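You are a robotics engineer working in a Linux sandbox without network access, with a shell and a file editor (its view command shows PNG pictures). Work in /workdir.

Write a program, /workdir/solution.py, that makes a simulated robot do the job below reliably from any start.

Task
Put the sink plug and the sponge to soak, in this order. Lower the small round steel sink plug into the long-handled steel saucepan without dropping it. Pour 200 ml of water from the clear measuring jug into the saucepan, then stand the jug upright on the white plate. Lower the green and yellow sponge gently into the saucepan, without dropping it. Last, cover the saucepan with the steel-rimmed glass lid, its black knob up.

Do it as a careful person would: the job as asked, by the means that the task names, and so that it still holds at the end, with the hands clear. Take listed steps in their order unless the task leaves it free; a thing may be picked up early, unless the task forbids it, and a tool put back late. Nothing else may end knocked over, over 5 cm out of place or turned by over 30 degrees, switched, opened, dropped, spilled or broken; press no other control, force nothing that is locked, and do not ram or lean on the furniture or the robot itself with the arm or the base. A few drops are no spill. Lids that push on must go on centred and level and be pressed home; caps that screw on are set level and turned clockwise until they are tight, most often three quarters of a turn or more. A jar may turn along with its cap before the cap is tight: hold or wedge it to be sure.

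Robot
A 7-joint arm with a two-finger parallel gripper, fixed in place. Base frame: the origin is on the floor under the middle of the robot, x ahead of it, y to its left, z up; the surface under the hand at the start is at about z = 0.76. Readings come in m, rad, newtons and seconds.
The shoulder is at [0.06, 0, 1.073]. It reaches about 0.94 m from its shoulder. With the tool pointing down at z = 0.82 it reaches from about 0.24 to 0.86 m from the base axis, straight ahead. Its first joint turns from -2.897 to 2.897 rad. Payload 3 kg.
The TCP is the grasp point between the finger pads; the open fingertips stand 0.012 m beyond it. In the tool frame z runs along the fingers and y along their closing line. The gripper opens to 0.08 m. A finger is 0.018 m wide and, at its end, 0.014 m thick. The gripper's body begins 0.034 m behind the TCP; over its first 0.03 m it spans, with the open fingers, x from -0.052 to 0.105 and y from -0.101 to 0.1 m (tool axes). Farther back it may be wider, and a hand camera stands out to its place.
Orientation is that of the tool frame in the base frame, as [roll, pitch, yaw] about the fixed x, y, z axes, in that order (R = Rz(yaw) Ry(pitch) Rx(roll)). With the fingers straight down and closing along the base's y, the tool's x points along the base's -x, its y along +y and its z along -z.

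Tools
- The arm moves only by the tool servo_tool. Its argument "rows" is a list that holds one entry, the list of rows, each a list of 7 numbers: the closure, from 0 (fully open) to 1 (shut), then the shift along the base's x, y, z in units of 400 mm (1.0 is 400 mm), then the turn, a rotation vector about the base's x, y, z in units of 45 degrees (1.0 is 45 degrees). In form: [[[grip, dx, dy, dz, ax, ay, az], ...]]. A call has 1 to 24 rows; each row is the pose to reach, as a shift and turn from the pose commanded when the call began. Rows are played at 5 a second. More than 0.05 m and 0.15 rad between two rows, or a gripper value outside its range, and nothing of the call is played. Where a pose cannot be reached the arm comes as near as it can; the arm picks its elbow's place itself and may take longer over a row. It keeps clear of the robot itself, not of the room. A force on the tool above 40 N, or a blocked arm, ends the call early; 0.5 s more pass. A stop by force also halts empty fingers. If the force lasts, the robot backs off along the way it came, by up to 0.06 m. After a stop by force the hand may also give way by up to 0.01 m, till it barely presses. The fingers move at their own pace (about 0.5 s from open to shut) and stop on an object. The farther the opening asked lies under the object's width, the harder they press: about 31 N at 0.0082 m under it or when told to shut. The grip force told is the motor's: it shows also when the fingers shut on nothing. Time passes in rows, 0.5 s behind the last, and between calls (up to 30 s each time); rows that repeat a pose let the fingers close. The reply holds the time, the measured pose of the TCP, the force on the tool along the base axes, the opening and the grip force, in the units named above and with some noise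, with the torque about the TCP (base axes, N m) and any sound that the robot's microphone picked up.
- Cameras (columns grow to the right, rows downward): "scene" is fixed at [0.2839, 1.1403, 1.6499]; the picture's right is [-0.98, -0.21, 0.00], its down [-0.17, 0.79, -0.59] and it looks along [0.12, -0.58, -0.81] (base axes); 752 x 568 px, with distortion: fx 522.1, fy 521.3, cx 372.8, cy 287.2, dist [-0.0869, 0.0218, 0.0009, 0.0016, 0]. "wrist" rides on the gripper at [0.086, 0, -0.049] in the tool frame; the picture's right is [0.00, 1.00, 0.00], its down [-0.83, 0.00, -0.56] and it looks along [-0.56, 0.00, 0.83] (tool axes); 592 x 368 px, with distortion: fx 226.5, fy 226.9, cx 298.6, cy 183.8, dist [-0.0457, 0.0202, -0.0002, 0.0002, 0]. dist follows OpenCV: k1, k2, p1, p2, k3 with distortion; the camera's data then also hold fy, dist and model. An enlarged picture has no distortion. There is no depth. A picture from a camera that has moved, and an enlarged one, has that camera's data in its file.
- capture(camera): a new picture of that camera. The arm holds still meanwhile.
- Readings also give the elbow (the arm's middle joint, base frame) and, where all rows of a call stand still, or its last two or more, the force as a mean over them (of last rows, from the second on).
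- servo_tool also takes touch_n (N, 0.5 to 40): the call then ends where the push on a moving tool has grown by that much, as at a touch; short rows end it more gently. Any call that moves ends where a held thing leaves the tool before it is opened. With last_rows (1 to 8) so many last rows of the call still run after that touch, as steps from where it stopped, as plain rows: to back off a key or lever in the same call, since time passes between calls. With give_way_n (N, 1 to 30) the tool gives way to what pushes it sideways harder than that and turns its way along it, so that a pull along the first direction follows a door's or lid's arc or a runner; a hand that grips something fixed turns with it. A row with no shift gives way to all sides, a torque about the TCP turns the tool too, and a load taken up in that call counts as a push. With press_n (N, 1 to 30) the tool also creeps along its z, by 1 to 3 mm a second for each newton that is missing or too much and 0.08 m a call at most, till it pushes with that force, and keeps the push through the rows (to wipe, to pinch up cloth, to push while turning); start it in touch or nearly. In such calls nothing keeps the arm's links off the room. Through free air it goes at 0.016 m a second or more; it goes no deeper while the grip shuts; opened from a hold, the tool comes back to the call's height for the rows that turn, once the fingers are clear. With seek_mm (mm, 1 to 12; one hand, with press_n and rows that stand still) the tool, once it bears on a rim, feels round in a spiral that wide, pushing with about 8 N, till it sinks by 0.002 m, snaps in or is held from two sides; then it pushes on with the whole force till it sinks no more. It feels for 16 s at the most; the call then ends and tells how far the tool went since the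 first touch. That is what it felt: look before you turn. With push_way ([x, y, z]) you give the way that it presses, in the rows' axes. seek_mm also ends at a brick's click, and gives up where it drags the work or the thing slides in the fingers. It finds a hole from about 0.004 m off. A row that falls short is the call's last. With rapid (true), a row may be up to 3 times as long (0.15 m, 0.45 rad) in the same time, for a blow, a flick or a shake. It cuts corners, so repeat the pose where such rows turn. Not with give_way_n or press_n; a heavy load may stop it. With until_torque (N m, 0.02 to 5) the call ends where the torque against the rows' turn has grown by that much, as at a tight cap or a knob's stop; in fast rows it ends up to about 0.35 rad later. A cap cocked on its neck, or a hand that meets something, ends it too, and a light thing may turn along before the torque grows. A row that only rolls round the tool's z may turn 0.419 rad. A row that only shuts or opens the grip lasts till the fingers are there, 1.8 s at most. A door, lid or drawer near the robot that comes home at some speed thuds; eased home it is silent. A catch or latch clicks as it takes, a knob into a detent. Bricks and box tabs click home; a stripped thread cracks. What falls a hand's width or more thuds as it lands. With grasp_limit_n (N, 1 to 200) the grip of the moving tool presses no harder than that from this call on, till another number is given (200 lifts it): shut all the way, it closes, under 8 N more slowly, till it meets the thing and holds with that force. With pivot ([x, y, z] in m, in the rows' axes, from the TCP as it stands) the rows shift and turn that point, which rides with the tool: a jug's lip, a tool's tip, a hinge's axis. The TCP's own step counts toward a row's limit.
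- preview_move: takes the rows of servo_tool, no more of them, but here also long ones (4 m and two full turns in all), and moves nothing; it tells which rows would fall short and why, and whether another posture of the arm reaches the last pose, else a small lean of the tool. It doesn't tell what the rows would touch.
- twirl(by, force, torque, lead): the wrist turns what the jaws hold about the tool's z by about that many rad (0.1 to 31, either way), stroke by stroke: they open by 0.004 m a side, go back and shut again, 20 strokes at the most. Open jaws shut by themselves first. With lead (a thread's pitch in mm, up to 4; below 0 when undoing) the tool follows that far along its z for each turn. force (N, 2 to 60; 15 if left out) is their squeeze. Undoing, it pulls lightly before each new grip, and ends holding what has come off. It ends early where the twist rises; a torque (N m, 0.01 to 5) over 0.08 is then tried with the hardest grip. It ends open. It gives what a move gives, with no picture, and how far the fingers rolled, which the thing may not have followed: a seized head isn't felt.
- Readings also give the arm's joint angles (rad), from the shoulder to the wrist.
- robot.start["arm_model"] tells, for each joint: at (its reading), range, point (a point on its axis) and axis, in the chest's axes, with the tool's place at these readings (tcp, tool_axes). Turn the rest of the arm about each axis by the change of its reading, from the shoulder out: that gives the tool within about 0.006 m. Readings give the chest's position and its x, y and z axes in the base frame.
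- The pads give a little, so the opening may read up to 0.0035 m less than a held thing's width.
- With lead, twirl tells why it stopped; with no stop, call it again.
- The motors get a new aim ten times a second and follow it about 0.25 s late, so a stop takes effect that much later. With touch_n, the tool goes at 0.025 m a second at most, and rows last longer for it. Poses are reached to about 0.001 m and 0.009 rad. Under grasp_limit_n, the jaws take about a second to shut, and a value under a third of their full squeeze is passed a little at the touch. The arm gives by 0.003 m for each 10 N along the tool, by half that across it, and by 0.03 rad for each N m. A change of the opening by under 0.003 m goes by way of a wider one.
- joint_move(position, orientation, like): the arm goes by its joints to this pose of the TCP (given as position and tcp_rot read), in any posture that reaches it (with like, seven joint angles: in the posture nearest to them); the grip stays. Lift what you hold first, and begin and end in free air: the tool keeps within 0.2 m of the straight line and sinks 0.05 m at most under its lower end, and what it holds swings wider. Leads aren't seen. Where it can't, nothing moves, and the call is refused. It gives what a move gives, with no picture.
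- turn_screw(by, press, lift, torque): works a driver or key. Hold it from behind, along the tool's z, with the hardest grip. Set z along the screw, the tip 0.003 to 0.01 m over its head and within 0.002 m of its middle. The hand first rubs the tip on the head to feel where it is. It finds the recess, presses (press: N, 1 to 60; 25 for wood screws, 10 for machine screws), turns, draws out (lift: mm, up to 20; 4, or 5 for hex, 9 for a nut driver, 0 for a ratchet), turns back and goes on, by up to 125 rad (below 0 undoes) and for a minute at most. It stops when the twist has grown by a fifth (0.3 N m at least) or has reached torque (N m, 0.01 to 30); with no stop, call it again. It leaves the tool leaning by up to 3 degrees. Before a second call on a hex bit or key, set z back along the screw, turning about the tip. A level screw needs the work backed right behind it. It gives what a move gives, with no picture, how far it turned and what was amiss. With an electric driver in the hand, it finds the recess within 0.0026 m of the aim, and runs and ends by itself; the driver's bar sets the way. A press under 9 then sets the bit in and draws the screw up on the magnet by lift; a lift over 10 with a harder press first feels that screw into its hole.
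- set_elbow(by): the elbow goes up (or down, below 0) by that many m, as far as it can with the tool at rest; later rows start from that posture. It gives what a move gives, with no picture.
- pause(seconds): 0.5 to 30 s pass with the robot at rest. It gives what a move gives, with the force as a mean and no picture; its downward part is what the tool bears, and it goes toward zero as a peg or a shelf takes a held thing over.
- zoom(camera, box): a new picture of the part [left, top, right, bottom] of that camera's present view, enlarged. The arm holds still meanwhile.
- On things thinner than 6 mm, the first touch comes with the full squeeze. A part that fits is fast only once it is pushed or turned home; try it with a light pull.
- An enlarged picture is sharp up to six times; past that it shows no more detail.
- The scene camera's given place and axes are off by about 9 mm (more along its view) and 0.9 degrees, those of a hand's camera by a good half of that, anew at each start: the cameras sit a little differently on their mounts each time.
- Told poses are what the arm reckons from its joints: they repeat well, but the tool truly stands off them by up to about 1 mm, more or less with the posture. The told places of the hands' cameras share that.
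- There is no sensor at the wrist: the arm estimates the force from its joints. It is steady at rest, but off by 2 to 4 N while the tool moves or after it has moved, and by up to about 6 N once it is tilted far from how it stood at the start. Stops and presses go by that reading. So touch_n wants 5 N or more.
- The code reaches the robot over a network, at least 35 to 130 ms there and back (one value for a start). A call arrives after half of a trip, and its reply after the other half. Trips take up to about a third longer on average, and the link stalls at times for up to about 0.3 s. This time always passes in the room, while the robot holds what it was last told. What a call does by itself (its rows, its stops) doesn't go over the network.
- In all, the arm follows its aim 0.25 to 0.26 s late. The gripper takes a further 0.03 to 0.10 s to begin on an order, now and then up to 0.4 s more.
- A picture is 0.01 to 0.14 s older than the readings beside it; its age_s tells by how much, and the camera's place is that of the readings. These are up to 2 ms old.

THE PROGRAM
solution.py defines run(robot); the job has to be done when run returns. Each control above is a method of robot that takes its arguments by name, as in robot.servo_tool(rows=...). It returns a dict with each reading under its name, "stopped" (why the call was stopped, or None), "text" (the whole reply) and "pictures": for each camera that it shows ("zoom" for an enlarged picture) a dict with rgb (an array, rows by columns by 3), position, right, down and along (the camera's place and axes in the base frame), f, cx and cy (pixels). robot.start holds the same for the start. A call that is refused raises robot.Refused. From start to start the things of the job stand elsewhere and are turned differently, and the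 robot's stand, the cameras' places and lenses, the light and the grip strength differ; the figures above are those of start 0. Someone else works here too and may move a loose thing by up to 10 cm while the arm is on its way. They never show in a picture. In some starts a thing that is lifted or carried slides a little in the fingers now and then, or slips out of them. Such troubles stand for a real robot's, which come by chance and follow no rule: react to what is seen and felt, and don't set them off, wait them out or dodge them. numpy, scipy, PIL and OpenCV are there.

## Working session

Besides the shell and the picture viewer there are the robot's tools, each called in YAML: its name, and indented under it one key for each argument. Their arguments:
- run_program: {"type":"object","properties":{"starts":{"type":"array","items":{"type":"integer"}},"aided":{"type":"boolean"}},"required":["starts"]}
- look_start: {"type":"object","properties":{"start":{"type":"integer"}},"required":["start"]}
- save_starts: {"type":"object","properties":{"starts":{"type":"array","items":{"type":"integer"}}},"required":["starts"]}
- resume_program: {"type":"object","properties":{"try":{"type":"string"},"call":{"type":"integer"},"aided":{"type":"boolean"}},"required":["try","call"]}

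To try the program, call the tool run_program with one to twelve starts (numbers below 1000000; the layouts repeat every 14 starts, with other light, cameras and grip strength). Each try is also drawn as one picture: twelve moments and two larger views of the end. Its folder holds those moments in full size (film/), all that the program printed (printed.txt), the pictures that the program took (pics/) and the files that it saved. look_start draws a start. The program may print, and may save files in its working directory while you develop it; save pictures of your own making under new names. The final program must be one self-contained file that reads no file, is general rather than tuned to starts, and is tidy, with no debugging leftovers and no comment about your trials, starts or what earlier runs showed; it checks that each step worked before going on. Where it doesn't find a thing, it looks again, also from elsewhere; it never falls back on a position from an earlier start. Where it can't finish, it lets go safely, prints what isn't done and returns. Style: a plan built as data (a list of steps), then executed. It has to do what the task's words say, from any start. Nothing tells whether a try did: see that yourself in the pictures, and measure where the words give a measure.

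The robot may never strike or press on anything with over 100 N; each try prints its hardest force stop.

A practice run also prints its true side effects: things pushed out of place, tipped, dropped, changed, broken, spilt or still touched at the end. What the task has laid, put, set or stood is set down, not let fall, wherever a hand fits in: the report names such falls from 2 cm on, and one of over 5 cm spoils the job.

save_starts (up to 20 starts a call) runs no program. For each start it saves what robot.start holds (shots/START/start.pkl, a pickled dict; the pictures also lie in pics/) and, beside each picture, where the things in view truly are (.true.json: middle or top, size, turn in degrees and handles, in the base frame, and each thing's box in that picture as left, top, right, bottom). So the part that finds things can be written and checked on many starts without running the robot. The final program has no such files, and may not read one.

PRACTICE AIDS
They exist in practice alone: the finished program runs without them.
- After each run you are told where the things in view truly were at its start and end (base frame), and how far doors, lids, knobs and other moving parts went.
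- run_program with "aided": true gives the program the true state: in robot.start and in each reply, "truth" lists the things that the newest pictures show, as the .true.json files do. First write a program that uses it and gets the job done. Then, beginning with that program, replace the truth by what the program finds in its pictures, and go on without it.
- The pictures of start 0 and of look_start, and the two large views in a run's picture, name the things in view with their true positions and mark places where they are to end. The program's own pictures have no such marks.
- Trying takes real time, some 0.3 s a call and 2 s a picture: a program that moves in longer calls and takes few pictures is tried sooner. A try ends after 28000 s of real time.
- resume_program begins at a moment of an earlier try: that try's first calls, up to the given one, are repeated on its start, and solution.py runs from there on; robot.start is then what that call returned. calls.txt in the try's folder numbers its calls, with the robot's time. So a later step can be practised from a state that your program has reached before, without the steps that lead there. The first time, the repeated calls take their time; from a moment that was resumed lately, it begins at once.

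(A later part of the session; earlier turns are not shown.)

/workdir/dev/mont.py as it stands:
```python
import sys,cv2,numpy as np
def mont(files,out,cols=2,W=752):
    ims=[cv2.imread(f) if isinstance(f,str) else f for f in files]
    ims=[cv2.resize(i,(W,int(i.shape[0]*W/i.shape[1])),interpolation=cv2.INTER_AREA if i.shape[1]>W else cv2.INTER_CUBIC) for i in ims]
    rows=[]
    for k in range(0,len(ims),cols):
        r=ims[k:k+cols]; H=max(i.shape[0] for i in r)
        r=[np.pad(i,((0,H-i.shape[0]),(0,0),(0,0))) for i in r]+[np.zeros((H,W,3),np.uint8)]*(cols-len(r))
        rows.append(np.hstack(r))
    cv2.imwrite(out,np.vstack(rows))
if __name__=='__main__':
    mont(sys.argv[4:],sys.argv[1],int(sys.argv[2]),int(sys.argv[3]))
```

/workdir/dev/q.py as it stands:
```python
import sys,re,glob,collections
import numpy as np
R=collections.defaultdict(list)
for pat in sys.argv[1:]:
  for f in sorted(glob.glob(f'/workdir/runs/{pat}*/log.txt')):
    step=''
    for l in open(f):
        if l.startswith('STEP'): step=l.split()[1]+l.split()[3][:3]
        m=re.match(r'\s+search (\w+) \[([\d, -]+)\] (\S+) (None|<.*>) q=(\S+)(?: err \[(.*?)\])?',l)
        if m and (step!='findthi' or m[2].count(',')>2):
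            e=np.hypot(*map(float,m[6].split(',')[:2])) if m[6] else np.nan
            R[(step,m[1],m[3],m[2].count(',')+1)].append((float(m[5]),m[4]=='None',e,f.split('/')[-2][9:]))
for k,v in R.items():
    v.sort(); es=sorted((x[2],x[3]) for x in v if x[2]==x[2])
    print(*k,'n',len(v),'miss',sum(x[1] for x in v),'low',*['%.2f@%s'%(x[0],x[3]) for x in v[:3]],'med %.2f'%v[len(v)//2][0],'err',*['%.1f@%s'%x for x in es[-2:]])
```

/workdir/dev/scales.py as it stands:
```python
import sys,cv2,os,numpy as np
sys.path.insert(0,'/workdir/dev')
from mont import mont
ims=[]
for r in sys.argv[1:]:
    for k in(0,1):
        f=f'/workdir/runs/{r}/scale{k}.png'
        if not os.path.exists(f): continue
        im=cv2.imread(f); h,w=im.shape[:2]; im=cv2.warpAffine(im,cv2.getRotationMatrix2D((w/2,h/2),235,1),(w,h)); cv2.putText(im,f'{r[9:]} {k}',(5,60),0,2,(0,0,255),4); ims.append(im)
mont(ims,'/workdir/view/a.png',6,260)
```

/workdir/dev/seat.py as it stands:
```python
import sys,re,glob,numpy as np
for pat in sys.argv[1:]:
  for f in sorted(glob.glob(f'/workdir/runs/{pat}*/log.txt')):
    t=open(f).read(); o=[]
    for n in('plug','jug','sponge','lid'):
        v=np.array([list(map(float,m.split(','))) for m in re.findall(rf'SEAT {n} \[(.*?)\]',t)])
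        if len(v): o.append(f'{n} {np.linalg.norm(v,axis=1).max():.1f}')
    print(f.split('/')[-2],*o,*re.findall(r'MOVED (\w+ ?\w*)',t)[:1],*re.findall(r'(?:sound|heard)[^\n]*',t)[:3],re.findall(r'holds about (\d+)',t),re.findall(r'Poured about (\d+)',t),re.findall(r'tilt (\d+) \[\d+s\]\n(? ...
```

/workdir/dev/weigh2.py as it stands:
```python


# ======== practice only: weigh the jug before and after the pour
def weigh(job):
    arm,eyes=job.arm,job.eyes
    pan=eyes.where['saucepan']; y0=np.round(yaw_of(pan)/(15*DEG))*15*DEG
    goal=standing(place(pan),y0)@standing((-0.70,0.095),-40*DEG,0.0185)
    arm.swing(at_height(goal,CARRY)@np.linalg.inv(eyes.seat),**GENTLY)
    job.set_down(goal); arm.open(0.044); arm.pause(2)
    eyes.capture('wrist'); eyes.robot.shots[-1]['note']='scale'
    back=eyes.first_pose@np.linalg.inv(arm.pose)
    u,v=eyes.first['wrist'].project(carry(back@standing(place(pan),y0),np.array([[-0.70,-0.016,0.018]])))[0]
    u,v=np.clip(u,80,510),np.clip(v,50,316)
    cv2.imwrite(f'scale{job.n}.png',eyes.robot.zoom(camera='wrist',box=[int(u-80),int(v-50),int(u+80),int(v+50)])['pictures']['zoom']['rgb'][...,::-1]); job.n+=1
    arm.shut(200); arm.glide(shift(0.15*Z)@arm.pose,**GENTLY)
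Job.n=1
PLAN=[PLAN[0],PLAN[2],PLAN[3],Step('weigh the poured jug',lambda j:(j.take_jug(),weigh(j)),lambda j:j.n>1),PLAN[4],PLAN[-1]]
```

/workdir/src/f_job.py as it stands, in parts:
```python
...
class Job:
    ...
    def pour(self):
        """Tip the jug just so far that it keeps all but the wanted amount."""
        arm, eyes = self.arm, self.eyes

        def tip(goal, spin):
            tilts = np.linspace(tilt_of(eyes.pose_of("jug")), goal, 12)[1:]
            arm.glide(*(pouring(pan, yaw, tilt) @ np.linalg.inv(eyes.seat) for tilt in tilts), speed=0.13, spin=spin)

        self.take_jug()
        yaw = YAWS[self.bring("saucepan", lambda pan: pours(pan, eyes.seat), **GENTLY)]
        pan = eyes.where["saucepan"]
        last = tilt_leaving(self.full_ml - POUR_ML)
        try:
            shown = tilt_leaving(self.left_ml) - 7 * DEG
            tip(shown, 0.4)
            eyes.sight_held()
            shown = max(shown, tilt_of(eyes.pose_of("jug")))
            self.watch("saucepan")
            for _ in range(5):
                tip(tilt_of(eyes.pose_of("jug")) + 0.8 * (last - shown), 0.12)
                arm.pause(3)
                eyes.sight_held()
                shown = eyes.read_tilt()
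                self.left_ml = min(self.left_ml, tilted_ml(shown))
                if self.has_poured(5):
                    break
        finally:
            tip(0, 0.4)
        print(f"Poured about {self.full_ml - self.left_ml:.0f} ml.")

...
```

```bash
cd /workdir && python dev/q.py 039 | cut -c1-170; python dev/seat.py 039 | cut -c1-200; cat src/*.py dev/weigh2.py dev/hook.py > solution.py
```

```text
findthi saucepan 0.0 5 n 8 miss 0 low 0.84@2038 0.89@2003 0.89@2018 med 0.90 err 1.7@2038 1.9@2033
findthi plate 0.0 5 n 8 miss 0 low 0.91@2003 0.92@2050 0.95@2018 med 0.96 err 1.9@2069 3.0@2033
findthi lid 0.0 5 n 8 miss 0 low 0.82@2038 0.85@2018 0.87@2033 med 0.90 err 2.0@2038 3.3@2033
findthi plug 0.0 5 n 8 miss 0 low 0.88@2050 0.90@2033 0.97@2069 med 0.97 err 1.6@2038 1.9@2033
findthi sponge 0.0 5 n 8 miss 0 low 0.78@2050 0.87@2033 0.89@2003 med 0.89 err 1.4@2050 1.5@2038
findthi jug 0.0 5 n 8 miss 0 low 0.63@1008 0.65@2050 0.67@2018 med 0.71 err 0.9@2038 1.3@2033
findthi jar 0.0 5 n 8 miss 0 low 0.80@2003 0.91@2009 0.91@2050 med 0.92 err 1.2@2033 1.4@2069
findthi grinder 0.0 5 n 8 miss 0 low 0.77@2038 0.79@2018 0.81@2069 med 0.85 err
lowerplu plug 0.05 2 n 8 miss 0 low 0.79@2033 0.87@1008 0.88@2038 med 0.90 err 1.0@1008 1.9@2033
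lowerplu plug 0.15 2 n 8 miss 0 low 0.82@2050 0.83@2033 0.87@2018 med 0.89 err 1.5@2033 1.5@2003
lowerplu saucepan 0.05 2 n 8 miss 0 low 0.79@2003 0.79@2038 0.84@2018 med 0.92 err 1.9@2069 2.2@2038
lowerplu saucepan 0.15 2 n 8 miss 0 low 0.61@2018 0.68@2069 0.69@2038 med 0.74 err 1.7@2069 2.3@2018
lowerplu plugPLACED 0.05 1 n 8 miss 0 low 0.82@2038 0.83@2018 0.84@2003 med 0.85 err 1.5@2033 1.8@2050
readjug jug 0.05 2 n 8 miss 0 low 0.64@2050 0.68@2018 0.69@2003 med 0.72 err 1.3@2050 1.5@1008
pourml jug 0.05 2 n 8 miss 0 low 0.64@2050 0.68@2018 0.69@2033 med 0.72 err 1.2@2003 1.5@2050
pourml jug 0.15 2 n 8 miss 0 low 0.43@2050 0.46@1008 0.61@2003 med 0.62 err 2.5@2018 2.8@1008
pourml saucepan 0.05 2 n 8 miss 0 low 0.62@2050 0.62@2033 0.63@2018 med 0.69 err 1.7@2038 1.8@2033
pourml saucepan 0.15 2 n 8 miss 0 low 0.63@2050 0.72@2033 0.79@2003 med 0.83 err 2.8@2038 2.8@2069
standjug plate 0.05 2 n 8 miss 0 low 0.84@1008 0.85@2018 0.86@2033 med 0.87 err 1.0@2033 1.0@1008
standjug plate 0.15 2 n 8 miss 0 low 0.89@2033 0.91@2050 0.91@2003 med 0.92 err 0.8@2038 1.0@2003
standjug jugPLACED 0.05 1 n 8 miss 0 low 0.53@2033 0.59@2003 0.62@1008 med 0.66 err 1.4@2033 2.0@2003
lowerspo sponge 0.05 2 n 8 miss 0 low 0.88@2033 0.88@2038 0.89@2003 med 0.89 err 1.6@2018 2.0@2038
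lowerspo sponge 0.15 2 n 8 miss 0 low 0.72@2038 0.80@2018 0.85@2033 med 0.87 err 1.3@2050 2.1@2038
lowerspo saucepan 0.05 2 n 8 miss 0 low 0.87@2038 0.90@2003 0.92@1008 med 0.93 err 1.7@2033 2.0@2069
lowerspo saucepan 0.15 2 n 8 miss 0 low 0.57@2050 0.62@2069 0.64@2003 med 0.66 err 2.4@2018 2.6@2069
lowerspo spongePLACED 0.05 1 n 8 miss 0 low 0.93@2018 0.97@2038 0.97@2033 med 0.97 err 6.4@2009 7.8@2018
coversau lid 0.05 2 n 8 miss 0 low 0.76@2038 0.80@2003 0.84@2033 med 0.90 err 1.8@2050 2.9@2033
coversau lid 0.15 2 n 8 miss 0 low 0.65@2038 0.74@2018 0.78@2003 med 0.79 err 1.6@2038 1.6@2033
coversau saucepan 0.05 2 n 8 miss 1 low 0.55@2050 0.62@2003 0.62@2033 med 0.67 err 1.7@2018 1.9@2033
coversau saucepan 0.15 2 n 8 miss 1 low 0.41@2050 0.47@2033 0.50@2018 med 0.52 err 1.5@2018 1.7@2033
coversau lidPLACED 0.05 1 n 8 miss 0 low 0.55@2033 0.64@2069 0.65@2009 med 0.67 err 1.2@2038 2.6@2069
coversau saucepan 0.05 1 n 2 miss 2 low 0.55@2050 0.55@2050 med 0.55 err
coversau saucepan 0.0 2 n 1 miss 0 low 0.71@2050 med 0.71 err 1.3@2050
coversau saucepan 0.15 1 n 2 miss 1 low 0.31@2050 0.50@2050 med 0.50 err 0.9@2050
039_start1008 plug 0.9 jug 2.3 sponge 2.3 lid 0.3 ['301'] ['200'] ['72']
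039_start2003 plug 1.1 jug 1.7 sponge 2.2 lid 1.1 ['294'] ['198'] ['73']
039_start2009 plug 0.6 jug 1.1 sponge 2.5 lid 0.8 ['301'] ['203'] ['73']
039_start2018 plug 0.9 jug 1.9 sponge 2.0 lid 0.4 ['302'] ['200'] ['72']
039_start2033 plug 1.0 jug 2.0 sponge 1.7 lid 2.8 ['300'] ['196'] ['72']
039_start2038 plug 1.0 jug 4.1 sponge 3.0 lid 0.7 ['299'] ['199'] ['73']
039_start2050 plug 0.5 jug 2.4 sponge 1.7 lid 1.7 ['302'] ['201'] ['73']
039_start2069 plug 1.5 jug 2.2 sponge 0.9 lid 1.3 ['302'] ['196'] ['73']
```

run_program:
  starts: [1008,2018,2050,2069,2003,2033]
  aided: true

```text
start 1008: the program ran to its end; ended at 162 s after 89 calls; force stops 0; side effects: none; picture: runs/040_start1008/film.png
truly, at the start (base frame, m): plug middle [0.554, 0.335, 0.773], turned -164.0 degrees; saucepan middle [0.483, 0.6, 0.809], turned 0.0 degrees; measuring jug middle [0.171, 0.427, 0.832], turned 133.0 degrees; side plate middle [0.25, 0.84, 0.77], turned 0.0 degrees; sponge middle [0.443, 0.371, 0.776]; saucepan lid middle [0.753, 0.366, 0.789], turned -99.0 degrees; storage jar lid middle [0.055, 0.615, 0.894], turned 12.0 degrees
truly, at the end (base frame, m): saucepan middle [0.483, 0.6, 0.809], turned 0.0 degrees; measuring jug middle [0.247, 0.824, 0.839], turned -101.0 degrees; side plate middle [0.25, 0.84, 0.77], turned 0.0 degrees; sponge middle [0.443, 0.371, 0.776]; saucepan lid middle [0.753, 0.366, 0.789], turned -99.0 degrees; storage jar lid middle [0.055, 0.615, 0.894], turned 12.0 degrees; storage jar middle [0.055, 0.615, 0.829], turned 12.0 degrees; almond bowl middle [0.03, 0.815, 0.783], turned 0.0 degrees; steel milk jug middle [0.209, 1.034, 0.828], turned 150.0 degrees; cardamom bowl middle [0.035, 0.925, 0.774],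 turned 0.0 degrees; spice pot lid middle [0.04, 1.045, 0.844], turned 0.0 degrees; big grinder jar middle [0.577, 0.85, 0.833], turned 0.0 degrees; flour sieve middle [0.365, 1.035, 0.784], turned 0.0 degrees
truly, parts that move: kitchen scale tare button slides from 0 (shut) to 2 (open) mm: -0 at the start, -0 to -0 on the way, -0 at the end
The jug holds about 301 ml.
Poured about 202 ml.
All steps are done.

start 2018: the program ran to its end; ended at 148 s after 82 calls; force stops 0; side effects: none; picture: runs/040_start2018/film.png
truly, at the start (base frame, m): plug middle [0.238, 0.295, 0.773], turned -5.0 degrees; saucepan middle [0.533, 0.55, 0.809], turned 0.0 degrees; measuring jug middle [0.275, 0.57, 0.832], turned 0.0 degrees; side plate middle [0.34, 0.76, 0.77], turned 179.0 degrees; sponge middle [0.133, 0.393, 0.776]; saucepan lid middle [0.863, 0.319, 0.789], turned -141.0 degrees; storage jar lid middle [0.105, 0.565, 0.894], turned 12.0 degrees; storage jar middle [0.105, 0.565, 0.829], turned 12.0 degrees; teaspoon middle [-0.07, 0.575, 0.767], turned 87.0 degrees; spoon middle [-0.005, 0.585, 0.769], turned 94.0 degrees; kitchen scale tare button middle [-0.195, 0.534, 0.779], slid to -0.0 (shut 0.0, open 0.002); cashew bowl middle [-0.04, 0.725, 0.78], turned 0.0 degrees; kitchen scale middle [-0.25, 0.62, 0.769], turned 0.0 degrees; almond bowl middle [0.08, 0.765, 0.783], turned 0.0 degrees
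truly, at the end (base frame, m): plug middle [0.238, 0.295, 0.773], turned -5.0 degrees; saucepan middle [0.533, 0.55, 0.809], turned 0.0 degrees; measuring jug middle [0.341, 0.745, 0.839], turned -91.0 degrees; side plate middle [0.34, 0.76, 0.77], turned 179.0 degrees; sponge middle [0.133, 0.393, 0.776]; saucepan lid middle [0.863, 0.319, 0.789], turned -141.0 degrees; storage jar lid middle [0.105, 0.565, 0.894], turned 12.0 degrees; storage jar middle [0.105, 0.565, 0.829], turned 12.0 degrees; big grinder jar middle [0.627, 0.8, 0.833], turned 0.0 degrees; almond bowl middle [0.08, 0.765, 0.783], turned 0.0 degrees; steel milk jug middle [0.259, 0.984, 0.828], turned 150.0 degrees; flour sieve middle [0.415, 0.985, 0.784], turned 0.0 degrees
truly, parts that move: kitchen scale tare button slides from 0 (shut) to 2 (open) mm: -0 at the start, -0 to -0 on the way, -0 at the end
The jug holds about 302 ml.
Poured about 197 ml.
All steps are done.

start 2050: the program ran to its end; ended at 152 s after 86 calls; force stops 0; side effects: none; picture: runs/040_start2050/film.png
truly, at the start (base frame, m): plug middle [0.232, 0.488, 0.773], turned -80.0 degrees; saucepan middle [0.483, 0.6, 0.809], turned 0.0 degrees; measuring jug middle [0.225, 0.62, 0.832], turned 0.0 degrees; side plate middle [0.284, 0.824, 0.77], turned -106.0 degrees; sponge middle [0.051, 0.476, 0.776]; saucepan lid middle [0.678, 0.395, 0.789], turned -93.0 degrees; storage jar lid middle [0.055, 0.615, 0.894], turned 12.0 degrees; storage jar middle [0.055, 0.615, 0.829], turned 12.0 degrees
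truly, at the end (base frame, m): plug middle [0.232, 0.488, 0.773], turned -80.0 degrees; saucepan middle [0.483, 0.6, 0.809], turned 0.0 degrees; measuring jug middle [0.28, 0.809, 0.839], turned -94.0 degrees; side plate middle [0.284, 0.824, 0.77], turned -106.0 degrees; sponge middle [0.051, 0.476, 0.776]; saucepan lid middle [0.678, 0.395, 0.789], turned -93.0 degrees; storage jar lid middle [0.055, 0.615, 0.894], turned 12.0 degrees; storage jar middle [0.055, 0.615, 0.829], turned 12.0 degrees; big grinder jar middle [0.577, 0.85, 0.833], turned 0.0 degrees; steel milk jug middle [0.209, 1.034, 0.828], turned 150.0 degrees; almond bowl middle [0.03, 0.815, 0.783], turned 0.0 degrees; flour sieve middle [0.365, 1.035, 0.784], turned 0.0 degrees; cardamom bowl middle [0.035, 0.925, 0.774], turned 0.0 degrees
truly, parts that move: kitchen scale tare button slides from 0 (shut) to 2 (open) mm: -0 at the start, -0 to -0 on the way, -0 at the end
The jug holds about 300 ml.
Poured about 203 ml.
All steps are done.

start 2069: the program ran to its end; ended at 147 s after 82 calls; force stops 0; side effects: none; picture: runs/040_start2069/film.png
truly, at the start (base frame, m): plug middle [0.412, 0.291, 0.773], turned -8.0 degrees; saucepan middle [0.483, 0.55, 0.809], turned 0.0 degrees; measuring jug middle [0.225, 0.57, 0.832], turned 0.0 degrees; side plate middle [0.25, 0.79, 0.77], turned 0.0 degrees; sponge middle [0.076, 0.395, 0.776]; saucepan lid middle [0.821, 0.361, 0.789], turned -80.0 degrees; storage jar lid middle [0.055, 0.565, 0.894], turned 12.0 degrees; storage jar middle [0.055, 0.565, 0.829], turned 12.0 degrees; spoon middle [-0.055, 0.585, 0.769], turned 94.0 degrees; teaspoon middle [-0.12, 0.575, 0.767], turned 87.0 degrees
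truly, at the end (base frame, m): plug middle [0.412, 0.291, 0.773], turned -8.0 degrees; saucepan middle [0.483, 0.55, 0.809], turned 0.0 degrees; measuring jug middle [0.251, 0.775, 0.839], turned -81.0 degrees; side plate middle [0.25, 0.79, 0.77], turned 0.0 degrees; sponge middle [0.076, 0.395, 0.776]; saucepan lid middle [0.821, 0.361, 0.789], turned -80.0 degrees; storage jar lid middle [0.055, 0.565, 0.894], turned 12.0 degrees; storage jar middle [0.055, 0.565, 0.829], turned 12.0 degrees; steel milk jug middle [0.209, 0.984, 0.828], turned 150.0 degrees; almond bowl middle [0.03, 0.765, 0.783], turned 0.0 degrees; big grinder jar middle [0.577, 0.8, 0.833], turned 0.0 degrees; cardamom bowl middle [0.035, 0.875, 0.774], turned 0.0 degrees; flour sieve middle [0.365, 0.985, 0.784], turned 0.0 degrees; spice pot lid middle [0.04, 0.995, 0.844], turned 0.0 degrees
truly, parts that move: kitchen scale tare button slides from 0 (shut) to 2 (open) mm: -0 at the start, -0 to -0 on the way, -0 at the end
The jug holds about 303 ml.
Poured about 199 ml.
All steps are done.

start 2003: the program ran to its end; ended at 158 s after 92 calls; force stops 0; side effects: none; picture: runs/040_start2003/film.png
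truly, at the start (base frame, m): plug middle [0.259, 0.393, 0.773], turned -33.0 degrees; saucepan middle [0.433, 0.65, 0.809], turned 0.0 degrees; measuring jug middle [0.175, 0.67, 0.832], turned 0.0 degrees; side plate middle [0.298, 0.875, 0.77], turned -76.0 degrees; sponge middle [0.108, 0.481, 0.776]; saucepan lid middle [0.555, 0.419, 0.789], turned 88.0 degrees
truly, at the end (base frame, m): plug middle [0.259, 0.393, 0.773], turned -33.0 degrees; saucepan middle [0.433, 0.65, 0.809], turned 0.0 degrees; measuring jug middle [0.301, 0.859, 0.839], turned -89.0 degrees; side plate middle [0.298, 0.875, 0.77], turned -76.0 degrees; sponge middle [0.108, 0.481, 0.776]; saucepan lid middle [0.555, 0.419, 0.789], turned 88.0 degrees; big grinder jar middle [0.527, 0.9, 0.833], turned 0.0 degrees; storage jar lid middle [0.005, 0.665, 0.894], turned 12.0 degrees; storage jar middle [0.005, 0.665, 0.829], turned 12.0 degrees; flour sieve middle [0.315, 1.085, 0.784], turned 0.0 degrees; steel milk jug middle [0.159, 1.084, 0.828], turned 150.0 degrees
truly, parts that move: kitchen scale tare button slides from 0 (shut) to 2 (open) mm: -0 at the start, -0 to -0 on the way, -0 at the end; big grinder jar lid pin slides from 0 (shut) to 3 (open) mm: -0 at the start, -0 to -0 on the way, -0 at the end
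The jug holds about 295 ml.
Poured about 206 ml.
All steps are done.

start 2033: the program ran to its end; ended at 159 s after 87 calls; force stops 0; side effects: none; picture: runs/040_start2033/film.png
truly, at the start (base frame, m): plug middle [0.248, 0.383, 0.773], turned 80.0 degrees; saucepan middle [0.483, 0.65, 0.809], turned 0.0 degrees; measuring jug middle [0.209, 0.618, 0.832], turned -95.0 degrees; side plate middle [0.209, 0.887, 0.77], turned 87.0 degrees; sponge middle [0.078, 0.441, 0.776]; saucepan lid middle [0.643, 0.413, 0.789], turned -79.0 degrees; storage jar lid middle [0.055, 0.665, 0.894], turned 12.0 degrees; storage jar middle [0.055, 0.665, 0.829], turned 12.0 degrees; spoon middle [-0.055, 0.685, 0.769], turned 94.0 degrees; teaspoon middle [-0.12, 0.675, 0.767], turned 87.0 degrees; kitchen scale tare button middle [-0.245, 0.634, 0.779], slid to -0.0 (shut 0.0, open 0.002)
truly, at the end (base frame, m): plug middle [0.248, 0.383, 0.773], turned 80.0 degrees; saucepan middle [0.483, 0.65, 0.809], turned 0.0 degrees; measuring jug middle [0.209, 0.871, 0.839], turned -98.0 degrees; side plate middle [0.209, 0.887, 0.77], turned 87.0 degrees; sponge middle [0.078, 0.441, 0.776]; saucepan lid middle [0.643, 0.413, 0.789], turned -79.0 degrees; storage jar lid middle [0.055, 0.665, 0.894], turned 12.0 degrees; storage jar middle [0.055, 0.665, 0.829], turned 12.0 degrees; almond bowl middle [0.03, 0.865, 0.783], turned 0.0 degrees; steel milk jug middle [0.209, 1.084, 0.828], turned 150.0 degrees; cardamom bowl middle [0.035, 0.975, 0.774], turned 0.0 degrees; spice pot lid middle [0.04, 1.095, 0.844], turned 0.0 degrees; spoon middle [-0.055, 0.685, 0.769], turned 94.0 degrees; cashew bowl middle [-0.09, 0.825, 0.78], turned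 0.0 degrees; pistachio bowl middle [-0.07, 0.94, 0.777], turned 0.0 degrees; storage jar lid middle [-0.07, 1.09, 0.879], turned 5.0 degrees
truly, parts that move: kitchen scale tare button slides from 0 (shut) to 2 (open) mm: -0 at the start, -0 to -0 on the way, -0 at the end
The jug holds about 300 ml.
Poured about 198 ml.
All steps are done.
```

```bash
cd /workdir && cat src/*.py > solution.py; rm -f view/a.png; python dev/scales.py 040_start1008 040_start2018 040_start2050 040_start2069 040_start2003 040_start2033; awk '/STEP cover/{f=1} f' runs/039_start2050/log.txt | grep "search" | cut -c1-150
```

```text
   search lid [53, 54] 0.05 <[0.6797, 0.3955, 0.76] yaw -0.5 tilt 0.0> q=0.90 err [1.7, 0.5, 0.0] true yaw -93.0 tilt 0
   search lid [55, 56] 0.15 <[0.6795, 0.395, 0.76] yaw -0.5 tilt 0.0> q=0.87 err [1.5, -0.0, 0.0] true yaw -93.0 tilt 0
   search saucepan [57, 58] 0.05 None q=0.55 
   search saucepan [57] 0.05 None q=0.55 
   search saucepan [58] 0.05 None q=0.55 
   search saucepan [59, 60] 0.0 <[0.4009, 0.6005, 0.76] yaw 0.4 tilt 0.0> q=0.71 err [0.9, 1.0, -0.5] true yaw 0.0 tilt 0
   search saucepan [63, 64] 0.15 None q=0.41 
   search saucepan [63] 0.15 None q=0.31 
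   search saucepan [64] 0.15 <[0.4008, 0.5992, 0.76] yaw 0.8 tilt 0.0> q=0.50 err [0.8, 0.3, -0.5] true yaw 0.0 tilt 0
   search lidPLACED [65] 0.05 <[0.4007, 0.5998, 0.846] yaw 30.2 tilt 0.0> q=0.76 err [0.7, -0.2, 0.0] true yaw -63.0 tilt 0
```

View /workdir/view/a.png

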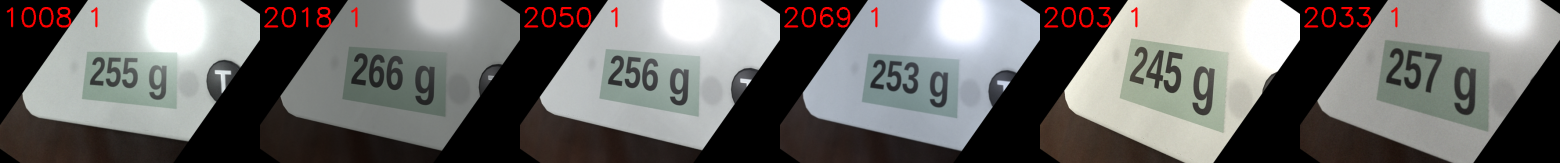

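```bash
cd /workdir && for r in 040_start2003 040_start2069 040_start2018 040_start1008 040_start2033 040_start2050; do echo $r; awk '/STEP pour/{f=1} /STEP weigh/{f=0} f' runs/$r/log.txt | grep "sight_held\|read_tilt" | sed -E 's/sight_held \(\) -> None//; s/<\[[^]]*\] yaw [-0-9.]* tilt ([0-9.]*)> grip/tilt \1 grip/; s/true yaw [-0-9.]*//' | cut -c1-150; done; grep -A6 "STEP read" runs/040_start2003/log.txt | cut -c1-120; grep -B3 "PRINT The jug" runs/040_start*/log.txt | grep shot
```

```text
040_start2003
 0.47 sh12 tilt 1.6 grip <[0.0696, 0.0002, 0.1271] yaw -0.5 tilt 150.8> err [0.8, -0.8, -1.2]  tilt 1 [107s]
 0.59 sh16 tilt 53.2 grip <[0.0701, 0.0002, 0.128] yaw -0.0 tilt 151.9> err [0.2, -0.4, -0.4]  tilt 54 [153s]
 0.58 sh20 tilt 68.6 grip <[0.0702, 0.0002, 0.1279] yaw -0.3 tilt 151.7> err [0.7, -1.0, -0.3]  tilt 69 [321s]
read_tilt () -> 1.203 68.9 deg 161 ml [340s]
 0.59 sh23 tilt 71.7 grip <[0.0702, 0.0002, 0.1279] yaw -0.3 tilt 151.9> err [1.2, -1.2, -0.1]  tilt 72 [538s]
read_tilt () -> 1.257 72.0 deg 113 ml [558s]
 0.49 sh26 tilt 72.7 grip <[0.0702, 0.0002, 0.1279] yaw -0.2 tilt 152.3> err [1.2, -1.2, 0.1]  tilt 73 [673s]
read_tilt () -> 1.271 72.8 deg 102 ml [681s]
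 0.55 sh29 tilt 72.9 grip <[0.0702, 0.0002, 0.1279] yaw -0.0 tilt 152.5> err [1.3, -1.4, -0.5]  tilt 73 [743s]
read_tilt () -> 1.270 72.8 deg 103 ml [750s]
 0.54 sh32 tilt 73.3 grip <[0.0702, 0.0002, 0.1279] yaw -0.2 tilt 152.6> err [0.8, -1.1, 0.2]  tilt 73 [788s]
read_tilt () -> 1.288 73.8 deg 89 ml [792s]
040_start2069
 0.66 sh12 tilt 0.7 grip <[0.0677, 0.0006, 0.1276] yaw 1.1 tilt 169.5> err [0.0, 0.3, -0.2]  tilt 0 [107s]
 0.53 sh16 tilt 54.3 grip <[0.0677, 0.0006, 0.1276] yaw 0.2 tilt 169.4> err [-0.3, 0.7, 0.9]  tilt 55 [154s]
 0.56 sh20 tilt 69.0 grip <[0.0676, 0.0006, 0.1276] yaw -0.0 tilt 169.4> err [-0.2, 1.2, 0.7]  tilt 69 [323s]
read_tilt () -> 1.206 69.1 deg 158 ml [341s]
 0.53 sh23 tilt 72.0 grip <[0.0676, 0.0006, 0.1276] yaw -0.1 tilt 169.6> err [-0.1, 0.9, 1.1]  tilt 72 [540s]
read_tilt () -> 1.256 72.0 deg 114 ml [557s]
 0.54 sh26 tilt 72.6 grip <[0.0676, 0.0006, 0.1276] yaw 0.2 tilt 169.4> err [-0.2, 0.3, 0.9]  tilt 73 [668s]
read_tilt () -> 1.269 72.7 deg 104 ml [676s]
040_start2018
 0.66 sh12 tilt 1.2 grip <[0.0678, -0.0001, 0.1264] yaw -0.2 tilt 169.5> err [-0.7, -1.6, 0.8]  tilt 2 [107s]
 0.63 sh16 tilt 55.6 grip <[0.0678, -0.0001, 0.1264] yaw -0.0 tilt 168.1> err [0.3, -0.6, 0.0]  tilt 55 [162s]
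 0.58 sh20 tilt 69.1 grip <[0.0678, -0.0001, 0.1264] yaw 0.1 tilt 168.4> err [0.3, -1.0, 0.4]  tilt 69 [330s]
read_tilt () -> 1.216 69.6 deg 150 ml [352s]
 0.54 sh23 tilt 71.2 grip <[0.0678, -0.0001, 0.1264] yaw 0.1 tilt 168.8> err [-0.1, -0.8, -0.2]  tilt 71 [551s]
read_tilt () -> 1.250 71.6 deg 119 ml [567s]
 0.60 sh26 tilt 72.3 grip <[0.0678, -0.0001, 0.1264] yaw 0.3 tilt 168.8> err [0.0, -1.1, 0.5]  tilt 72 [675s]
read_tilt () -> 1.267 72.6 deg 105 ml [683s]
040_start1008
 0.57 sh12 tilt 0.9 grip <[0.0678, -0.0004, 0.1276] yaw -0.9 tilt 170.8> err [1.9, -1.3, 0.8]  tilt 0 [104s]
 0.65 sh16 tilt 56.0 grip <[0.0678, -0.0004, 0.1276] yaw -1.0 tilt 169.2> err [-0.0, -0.5, -0.0]  tilt 56 [171s]
 0.85 sh20 tilt 69.2 grip <[0.0678, -0.0004, 0.1276] yaw -1.5 tilt 169.4> err [-0.3, -0.8, 0.2]  tilt 69 [386s]
read_tilt () -> 1.214 69.5 deg 151 ml [403s]
 0.77 sh23 tilt 71.9 grip <[0.0678, -0.0004, 0.1276] yaw -1.2 tilt 169.4> err [0.3, -1.2, 0.3]  tilt 72 [560s]
read_tilt () -> 1.256 72.0 deg 114 ml [568s]
 0.81 sh26 tilt 72.5 grip <[0.0678, -0.0004, 0.1276] yaw -1.0 tilt 169.5> err [0.4, -0.8, 0.5]  tilt 72 [639s]
read_tilt () -> 1.265 72.5 deg 107 ml [645s]
 0.80 sh29 tilt 72.8 grip <[0.0678, -0.0004, 0.1276] yaw -1.1 tilt 169.6> err [0.2, -0.7, 0.7]  tilt 73 [700s]
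read_tilt () -> 1.275 73.0 deg 99 ml [705s]
040_start2033
 0.55 sh12 tilt 1.5 grip <[0.0694, -0.0, 0.1271] yaw 0.2 tilt 157.1> err [0.9, -0.3, -0.5]  tilt 2 [101s]
 0.60 sh16 tilt 53.5 grip <[0.0694, -0.0, 0.1271] yaw 0.1 tilt 157.7> err [0.1, 2.1, -0.1]  tilt 54 [151s]
 0.46 sh20 tilt 69.3 grip <[0.0695, -0.0, 0.1273] yaw 0.3 tilt 157.0> err [1.2, 0.3, 0.4]  tilt 69 [378s]
read_tilt () -> 1.223 70.1 deg 143 ml [398s]
 0.58 sh23 tilt 70.9 grip <[0.0695, -0.0, 0.1274] yaw 0.2 tilt 157.3> err [1.1, 0.8, -0.4]  tilt 71 [556s]
read_tilt () -> 1.251 71.7 deg 118 ml [565s]
 0.58 sh26 tilt 72.0 grip <[0.0695, -0.0, 0.1274] yaw -0.0 tilt 157.4> err [1.3, 0.7, -0.5]  tilt 72 [639s]
read_tilt () -> 1.262 72.3 deg 109 ml [646s]
 0.52 sh29 tilt 72.2 grip <[0.0695, -0.0, 0.1274] yaw -0.1 tilt 157.7> err [1.0, 0.9, 0.1]  tilt 72 [705s]
read_tilt () -> 1.271 72.8 deg 102 ml [711s]
040_start2050
 0.72 sh12 tilt 0.7 grip <[0.0677, 0.0, 0.1278] yaw -0.0 tilt 169.9> err [0.2, -0.2, 0.5]  tilt 1 [110s]
 0.69 sh16 tilt 53.7 grip <[0.0677, 0.0, 0.1278] yaw 0.3 tilt 170.5> err [-0.8, -0.0, 0.9]  tilt 56 [161s]
 0.66 sh20 tilt 70.6 grip <[0.0677, 0.0, 0.1278] yaw 0.3 tilt 168.3> err [1.5, -0.9, 1.5]  tilt 70 [338s]
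read_tilt () -> 1.238 70.9 deg 130 ml [360s]
 0.62 sh23 tilt 72.1 grip <[0.0677, 0.0, 0.1278] yaw 0.1 tilt 168.8> err [1.2, -0.5, 1.3]  tilt 72 [549s]
read_tilt () -> 1.263 72.4 deg 109 ml [565s]
 0.63 sh26 tilt 72.0 grip <[0.0677, 0.0, 0.1278] yaw 1.2 tilt 169.1> err [0.9, -0.1, 1.1]  tilt 72 [667s]
read_tilt () -> 1.263 72.4 deg 108 ml [674s]
 0.61 sh29 tilt 72.9 grip <[0.0677, 0.0, 0.1279] yaw 0.8 tilt 168.7> err [1.8, -1.0, 1.5]  tilt 73 [740s]
read_tilt () -> 1.277 73.2 deg 97 ml [747s]
STEP read the jug's level [52s]
choose (., .) -> 3 cost 0.63 twist 104 [53s]
  #7 joint_move n= t=32.6 p=[0.2289, 0.6694, 0.9999] rot=[-3.14, 0.489, 0.001] F=[3.1, -1.5, 1.1] w=0.0799 0.0 q=[1.2, 0
   shot 5 wrist jug
   shot 6 scene jug
   search jug [5, 6] 0.05 <[0.1609, 0.6694, 0.76] yaw -0.1 tilt 0.0> q=0.68 err [1.2, -0.7, 0.5] true yaw 0.0 tilt 0
   shot 7 wrist None
runs/040_start1008/log.txt-   shot 6 scene jug
runs/040_start1008/log.txt-   shot 7 wrist None
runs/040_start2003/log.txt-   shot 6 scene jug
runs/040_start2003/log.txt-   shot 7 wrist None
runs/040_start2018/log.txt-   shot 6 scene jug
runs/040_start2018/log.txt-   shot 7 wrist None
runs/040_start2033/log.txt-   shot 6 scene jug
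runs/040_start2033/log.txt-   shot 7 wrist None
runs/040_start2050/log.txt-   shot 6 scene jug
runs/040_start2050/log.txt-   shot 7 wrist None
runs/040_start2069/log.txt-   shot 6 scene jug
runs/040_start2069/log.txt-   shot 7 wrist None
```

```bash
cd /workdir && R=$(for f in runs/02*/scale1.png; do r=$(basename $(dirname $f)); grep -q "CLINGING_ML = 9" runs/$r/solution.py && grep -q "0.063$" runs/$r/solution.py && echo $r; done); for r in $R; do echo $r $(grep read_tilt runs/$r/log.txt | awk '{print $7}' | tr '\n' ' ') full $(grep -o "holds about [0-9]*" runs/$r/log.txt | awk '{print $3}'); done; rm -f view/a.png; python dev/scales.py $R
```

```text
024_start51 75 full 297
024_start52 150 109 106 95 full 301
024_start53 124 116 100 full 300
024_start54 155 114 98 full 298
024_start55 135 103 100 full 296
024_start56 136 107 103 full 299
024_start57 152 92 full 293
024_start58 163 118 103 full 298
024_start59 150 122 101 105 99 full 296
024_start60 145 108 93 full 296
024_start61 156 120 104 full 300
024_start62 129 115 104 full 303
026_start51 136 117 100 full 299
026_start59 138 106 114 109 100 full 296
026_start69 151 115 106 full 301
026_start70 137 114 92 full 297
026_start71 136 117 109 93 full 298
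026_start72 141 115 99 full 298
026_start74 139 106 95 full 296
026_start77 139 112 102 full 299
026_start78 144 117 107 full 304
026_start79 142 117 98 full 296
```

View /workdir/view/a.png

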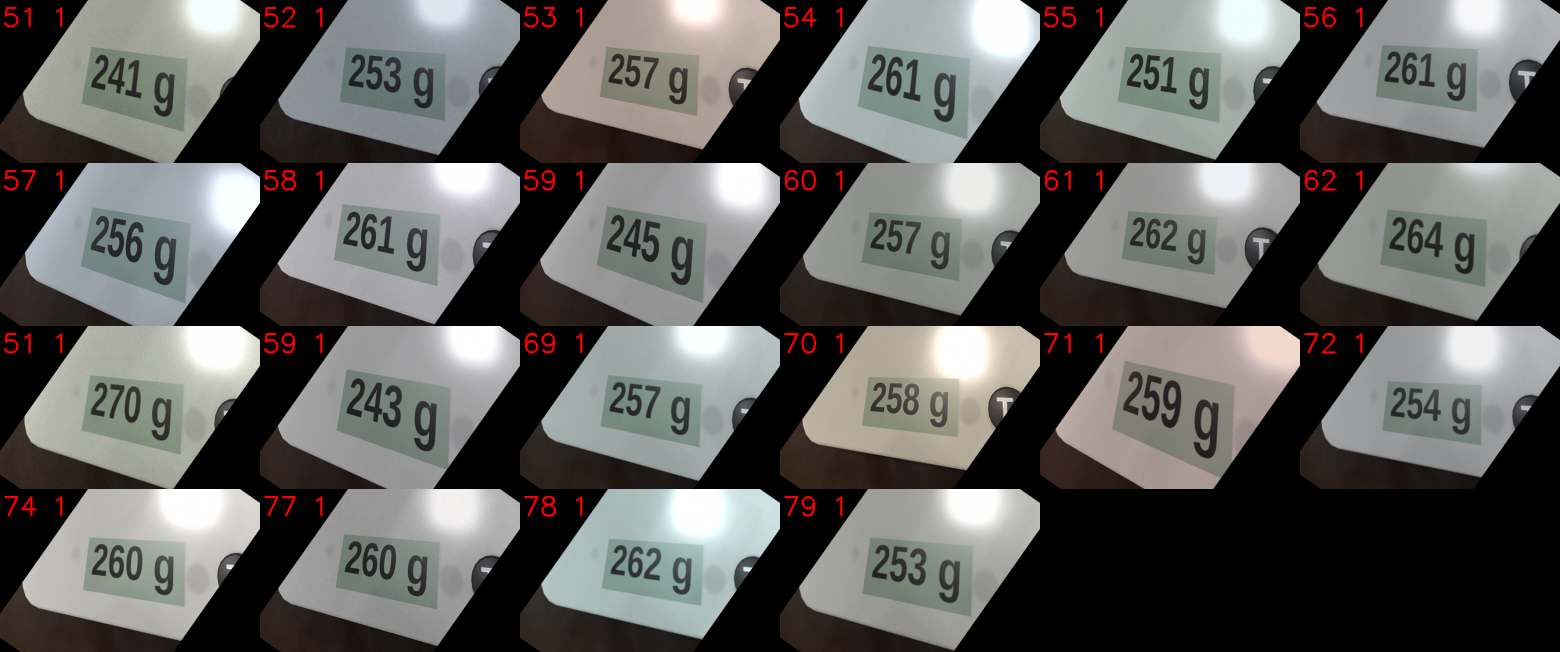

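```bash
cd /workdir && diff <(sed -n '/^def reseat/,/^def read_level/p;/def sight_held/,/the job$/p' runs/026_start59/solution.py) <(cat src/*.py | sed -n '/^def reseat/,/^def read_level/p;/def sight_held/,/the job$/p'); sed -i 's/if self.has_poured(5):/if self.has_poured(8):/' src/f_job.py && cat src/*.py dev/weigh2.py dev/hook.py > solution.py
```

```text
1,2c1,2
< def reseat(pairs, tool, seat, slide):
<     """Where in the tool's frame these edges show a thing that may have swivelled, and slid by up to this much."""
---
> def reseat(pairs, tool, seats):
>     """Where in the tool's frame these edges show a thing that has swivelled in the fingers from one of these seats."""
6,9c6,7
<     slides, give = np.arange(-slide, slide + 0.001, 0.003), 0.0001 + slide / 4
<     seats = np.array([shift(x, 0, z) @ turn(angle * DEG * Y) @ seat
<                       for x, z, angle in product(slides, slides, np.arange(-12, 12.1, 0.5))])
<     likeliest = seats[support(pairs, tool @ seats, 2.0).argmax()]
---
>     swivelled = np.array([turn(angle * DEG * Y) @ seat for seat in seats for angle in np.arange(-12, 12, 0.25)])
>     likeliest = swivelled[support(pairs, tool @ swivelled, 2.0).argmax()]
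11c9
<                      np.array([give, 0.0001, give, 0.02, 0.04, 0.02]), (10, 5, 3)))
---
>                      np.array([3e-5, 3e-5, 3e-5, 0.02, 0.04, 0.02]), (10, 5, 3)))
19a18,19
>         ups = tool[2, :3], self.seat[:3, 2]  # as it is held now, and as it was held upright
>         slid = [shift(-depth * up) @ self.seat for up in ups for depth in np.arange(0.005, 0.014, 0.002)]
21,22c21,22
<         for slide, doubt in (0.0, 0.0), (0.012, 0.13):
<             seat = reseat(pairs, tool, self.seat, slide)
---
>         for seats, doubt in ([self.seat], 0.0), (slid, 0.13):
>             seat = reseat(pairs, tool, seats)
```

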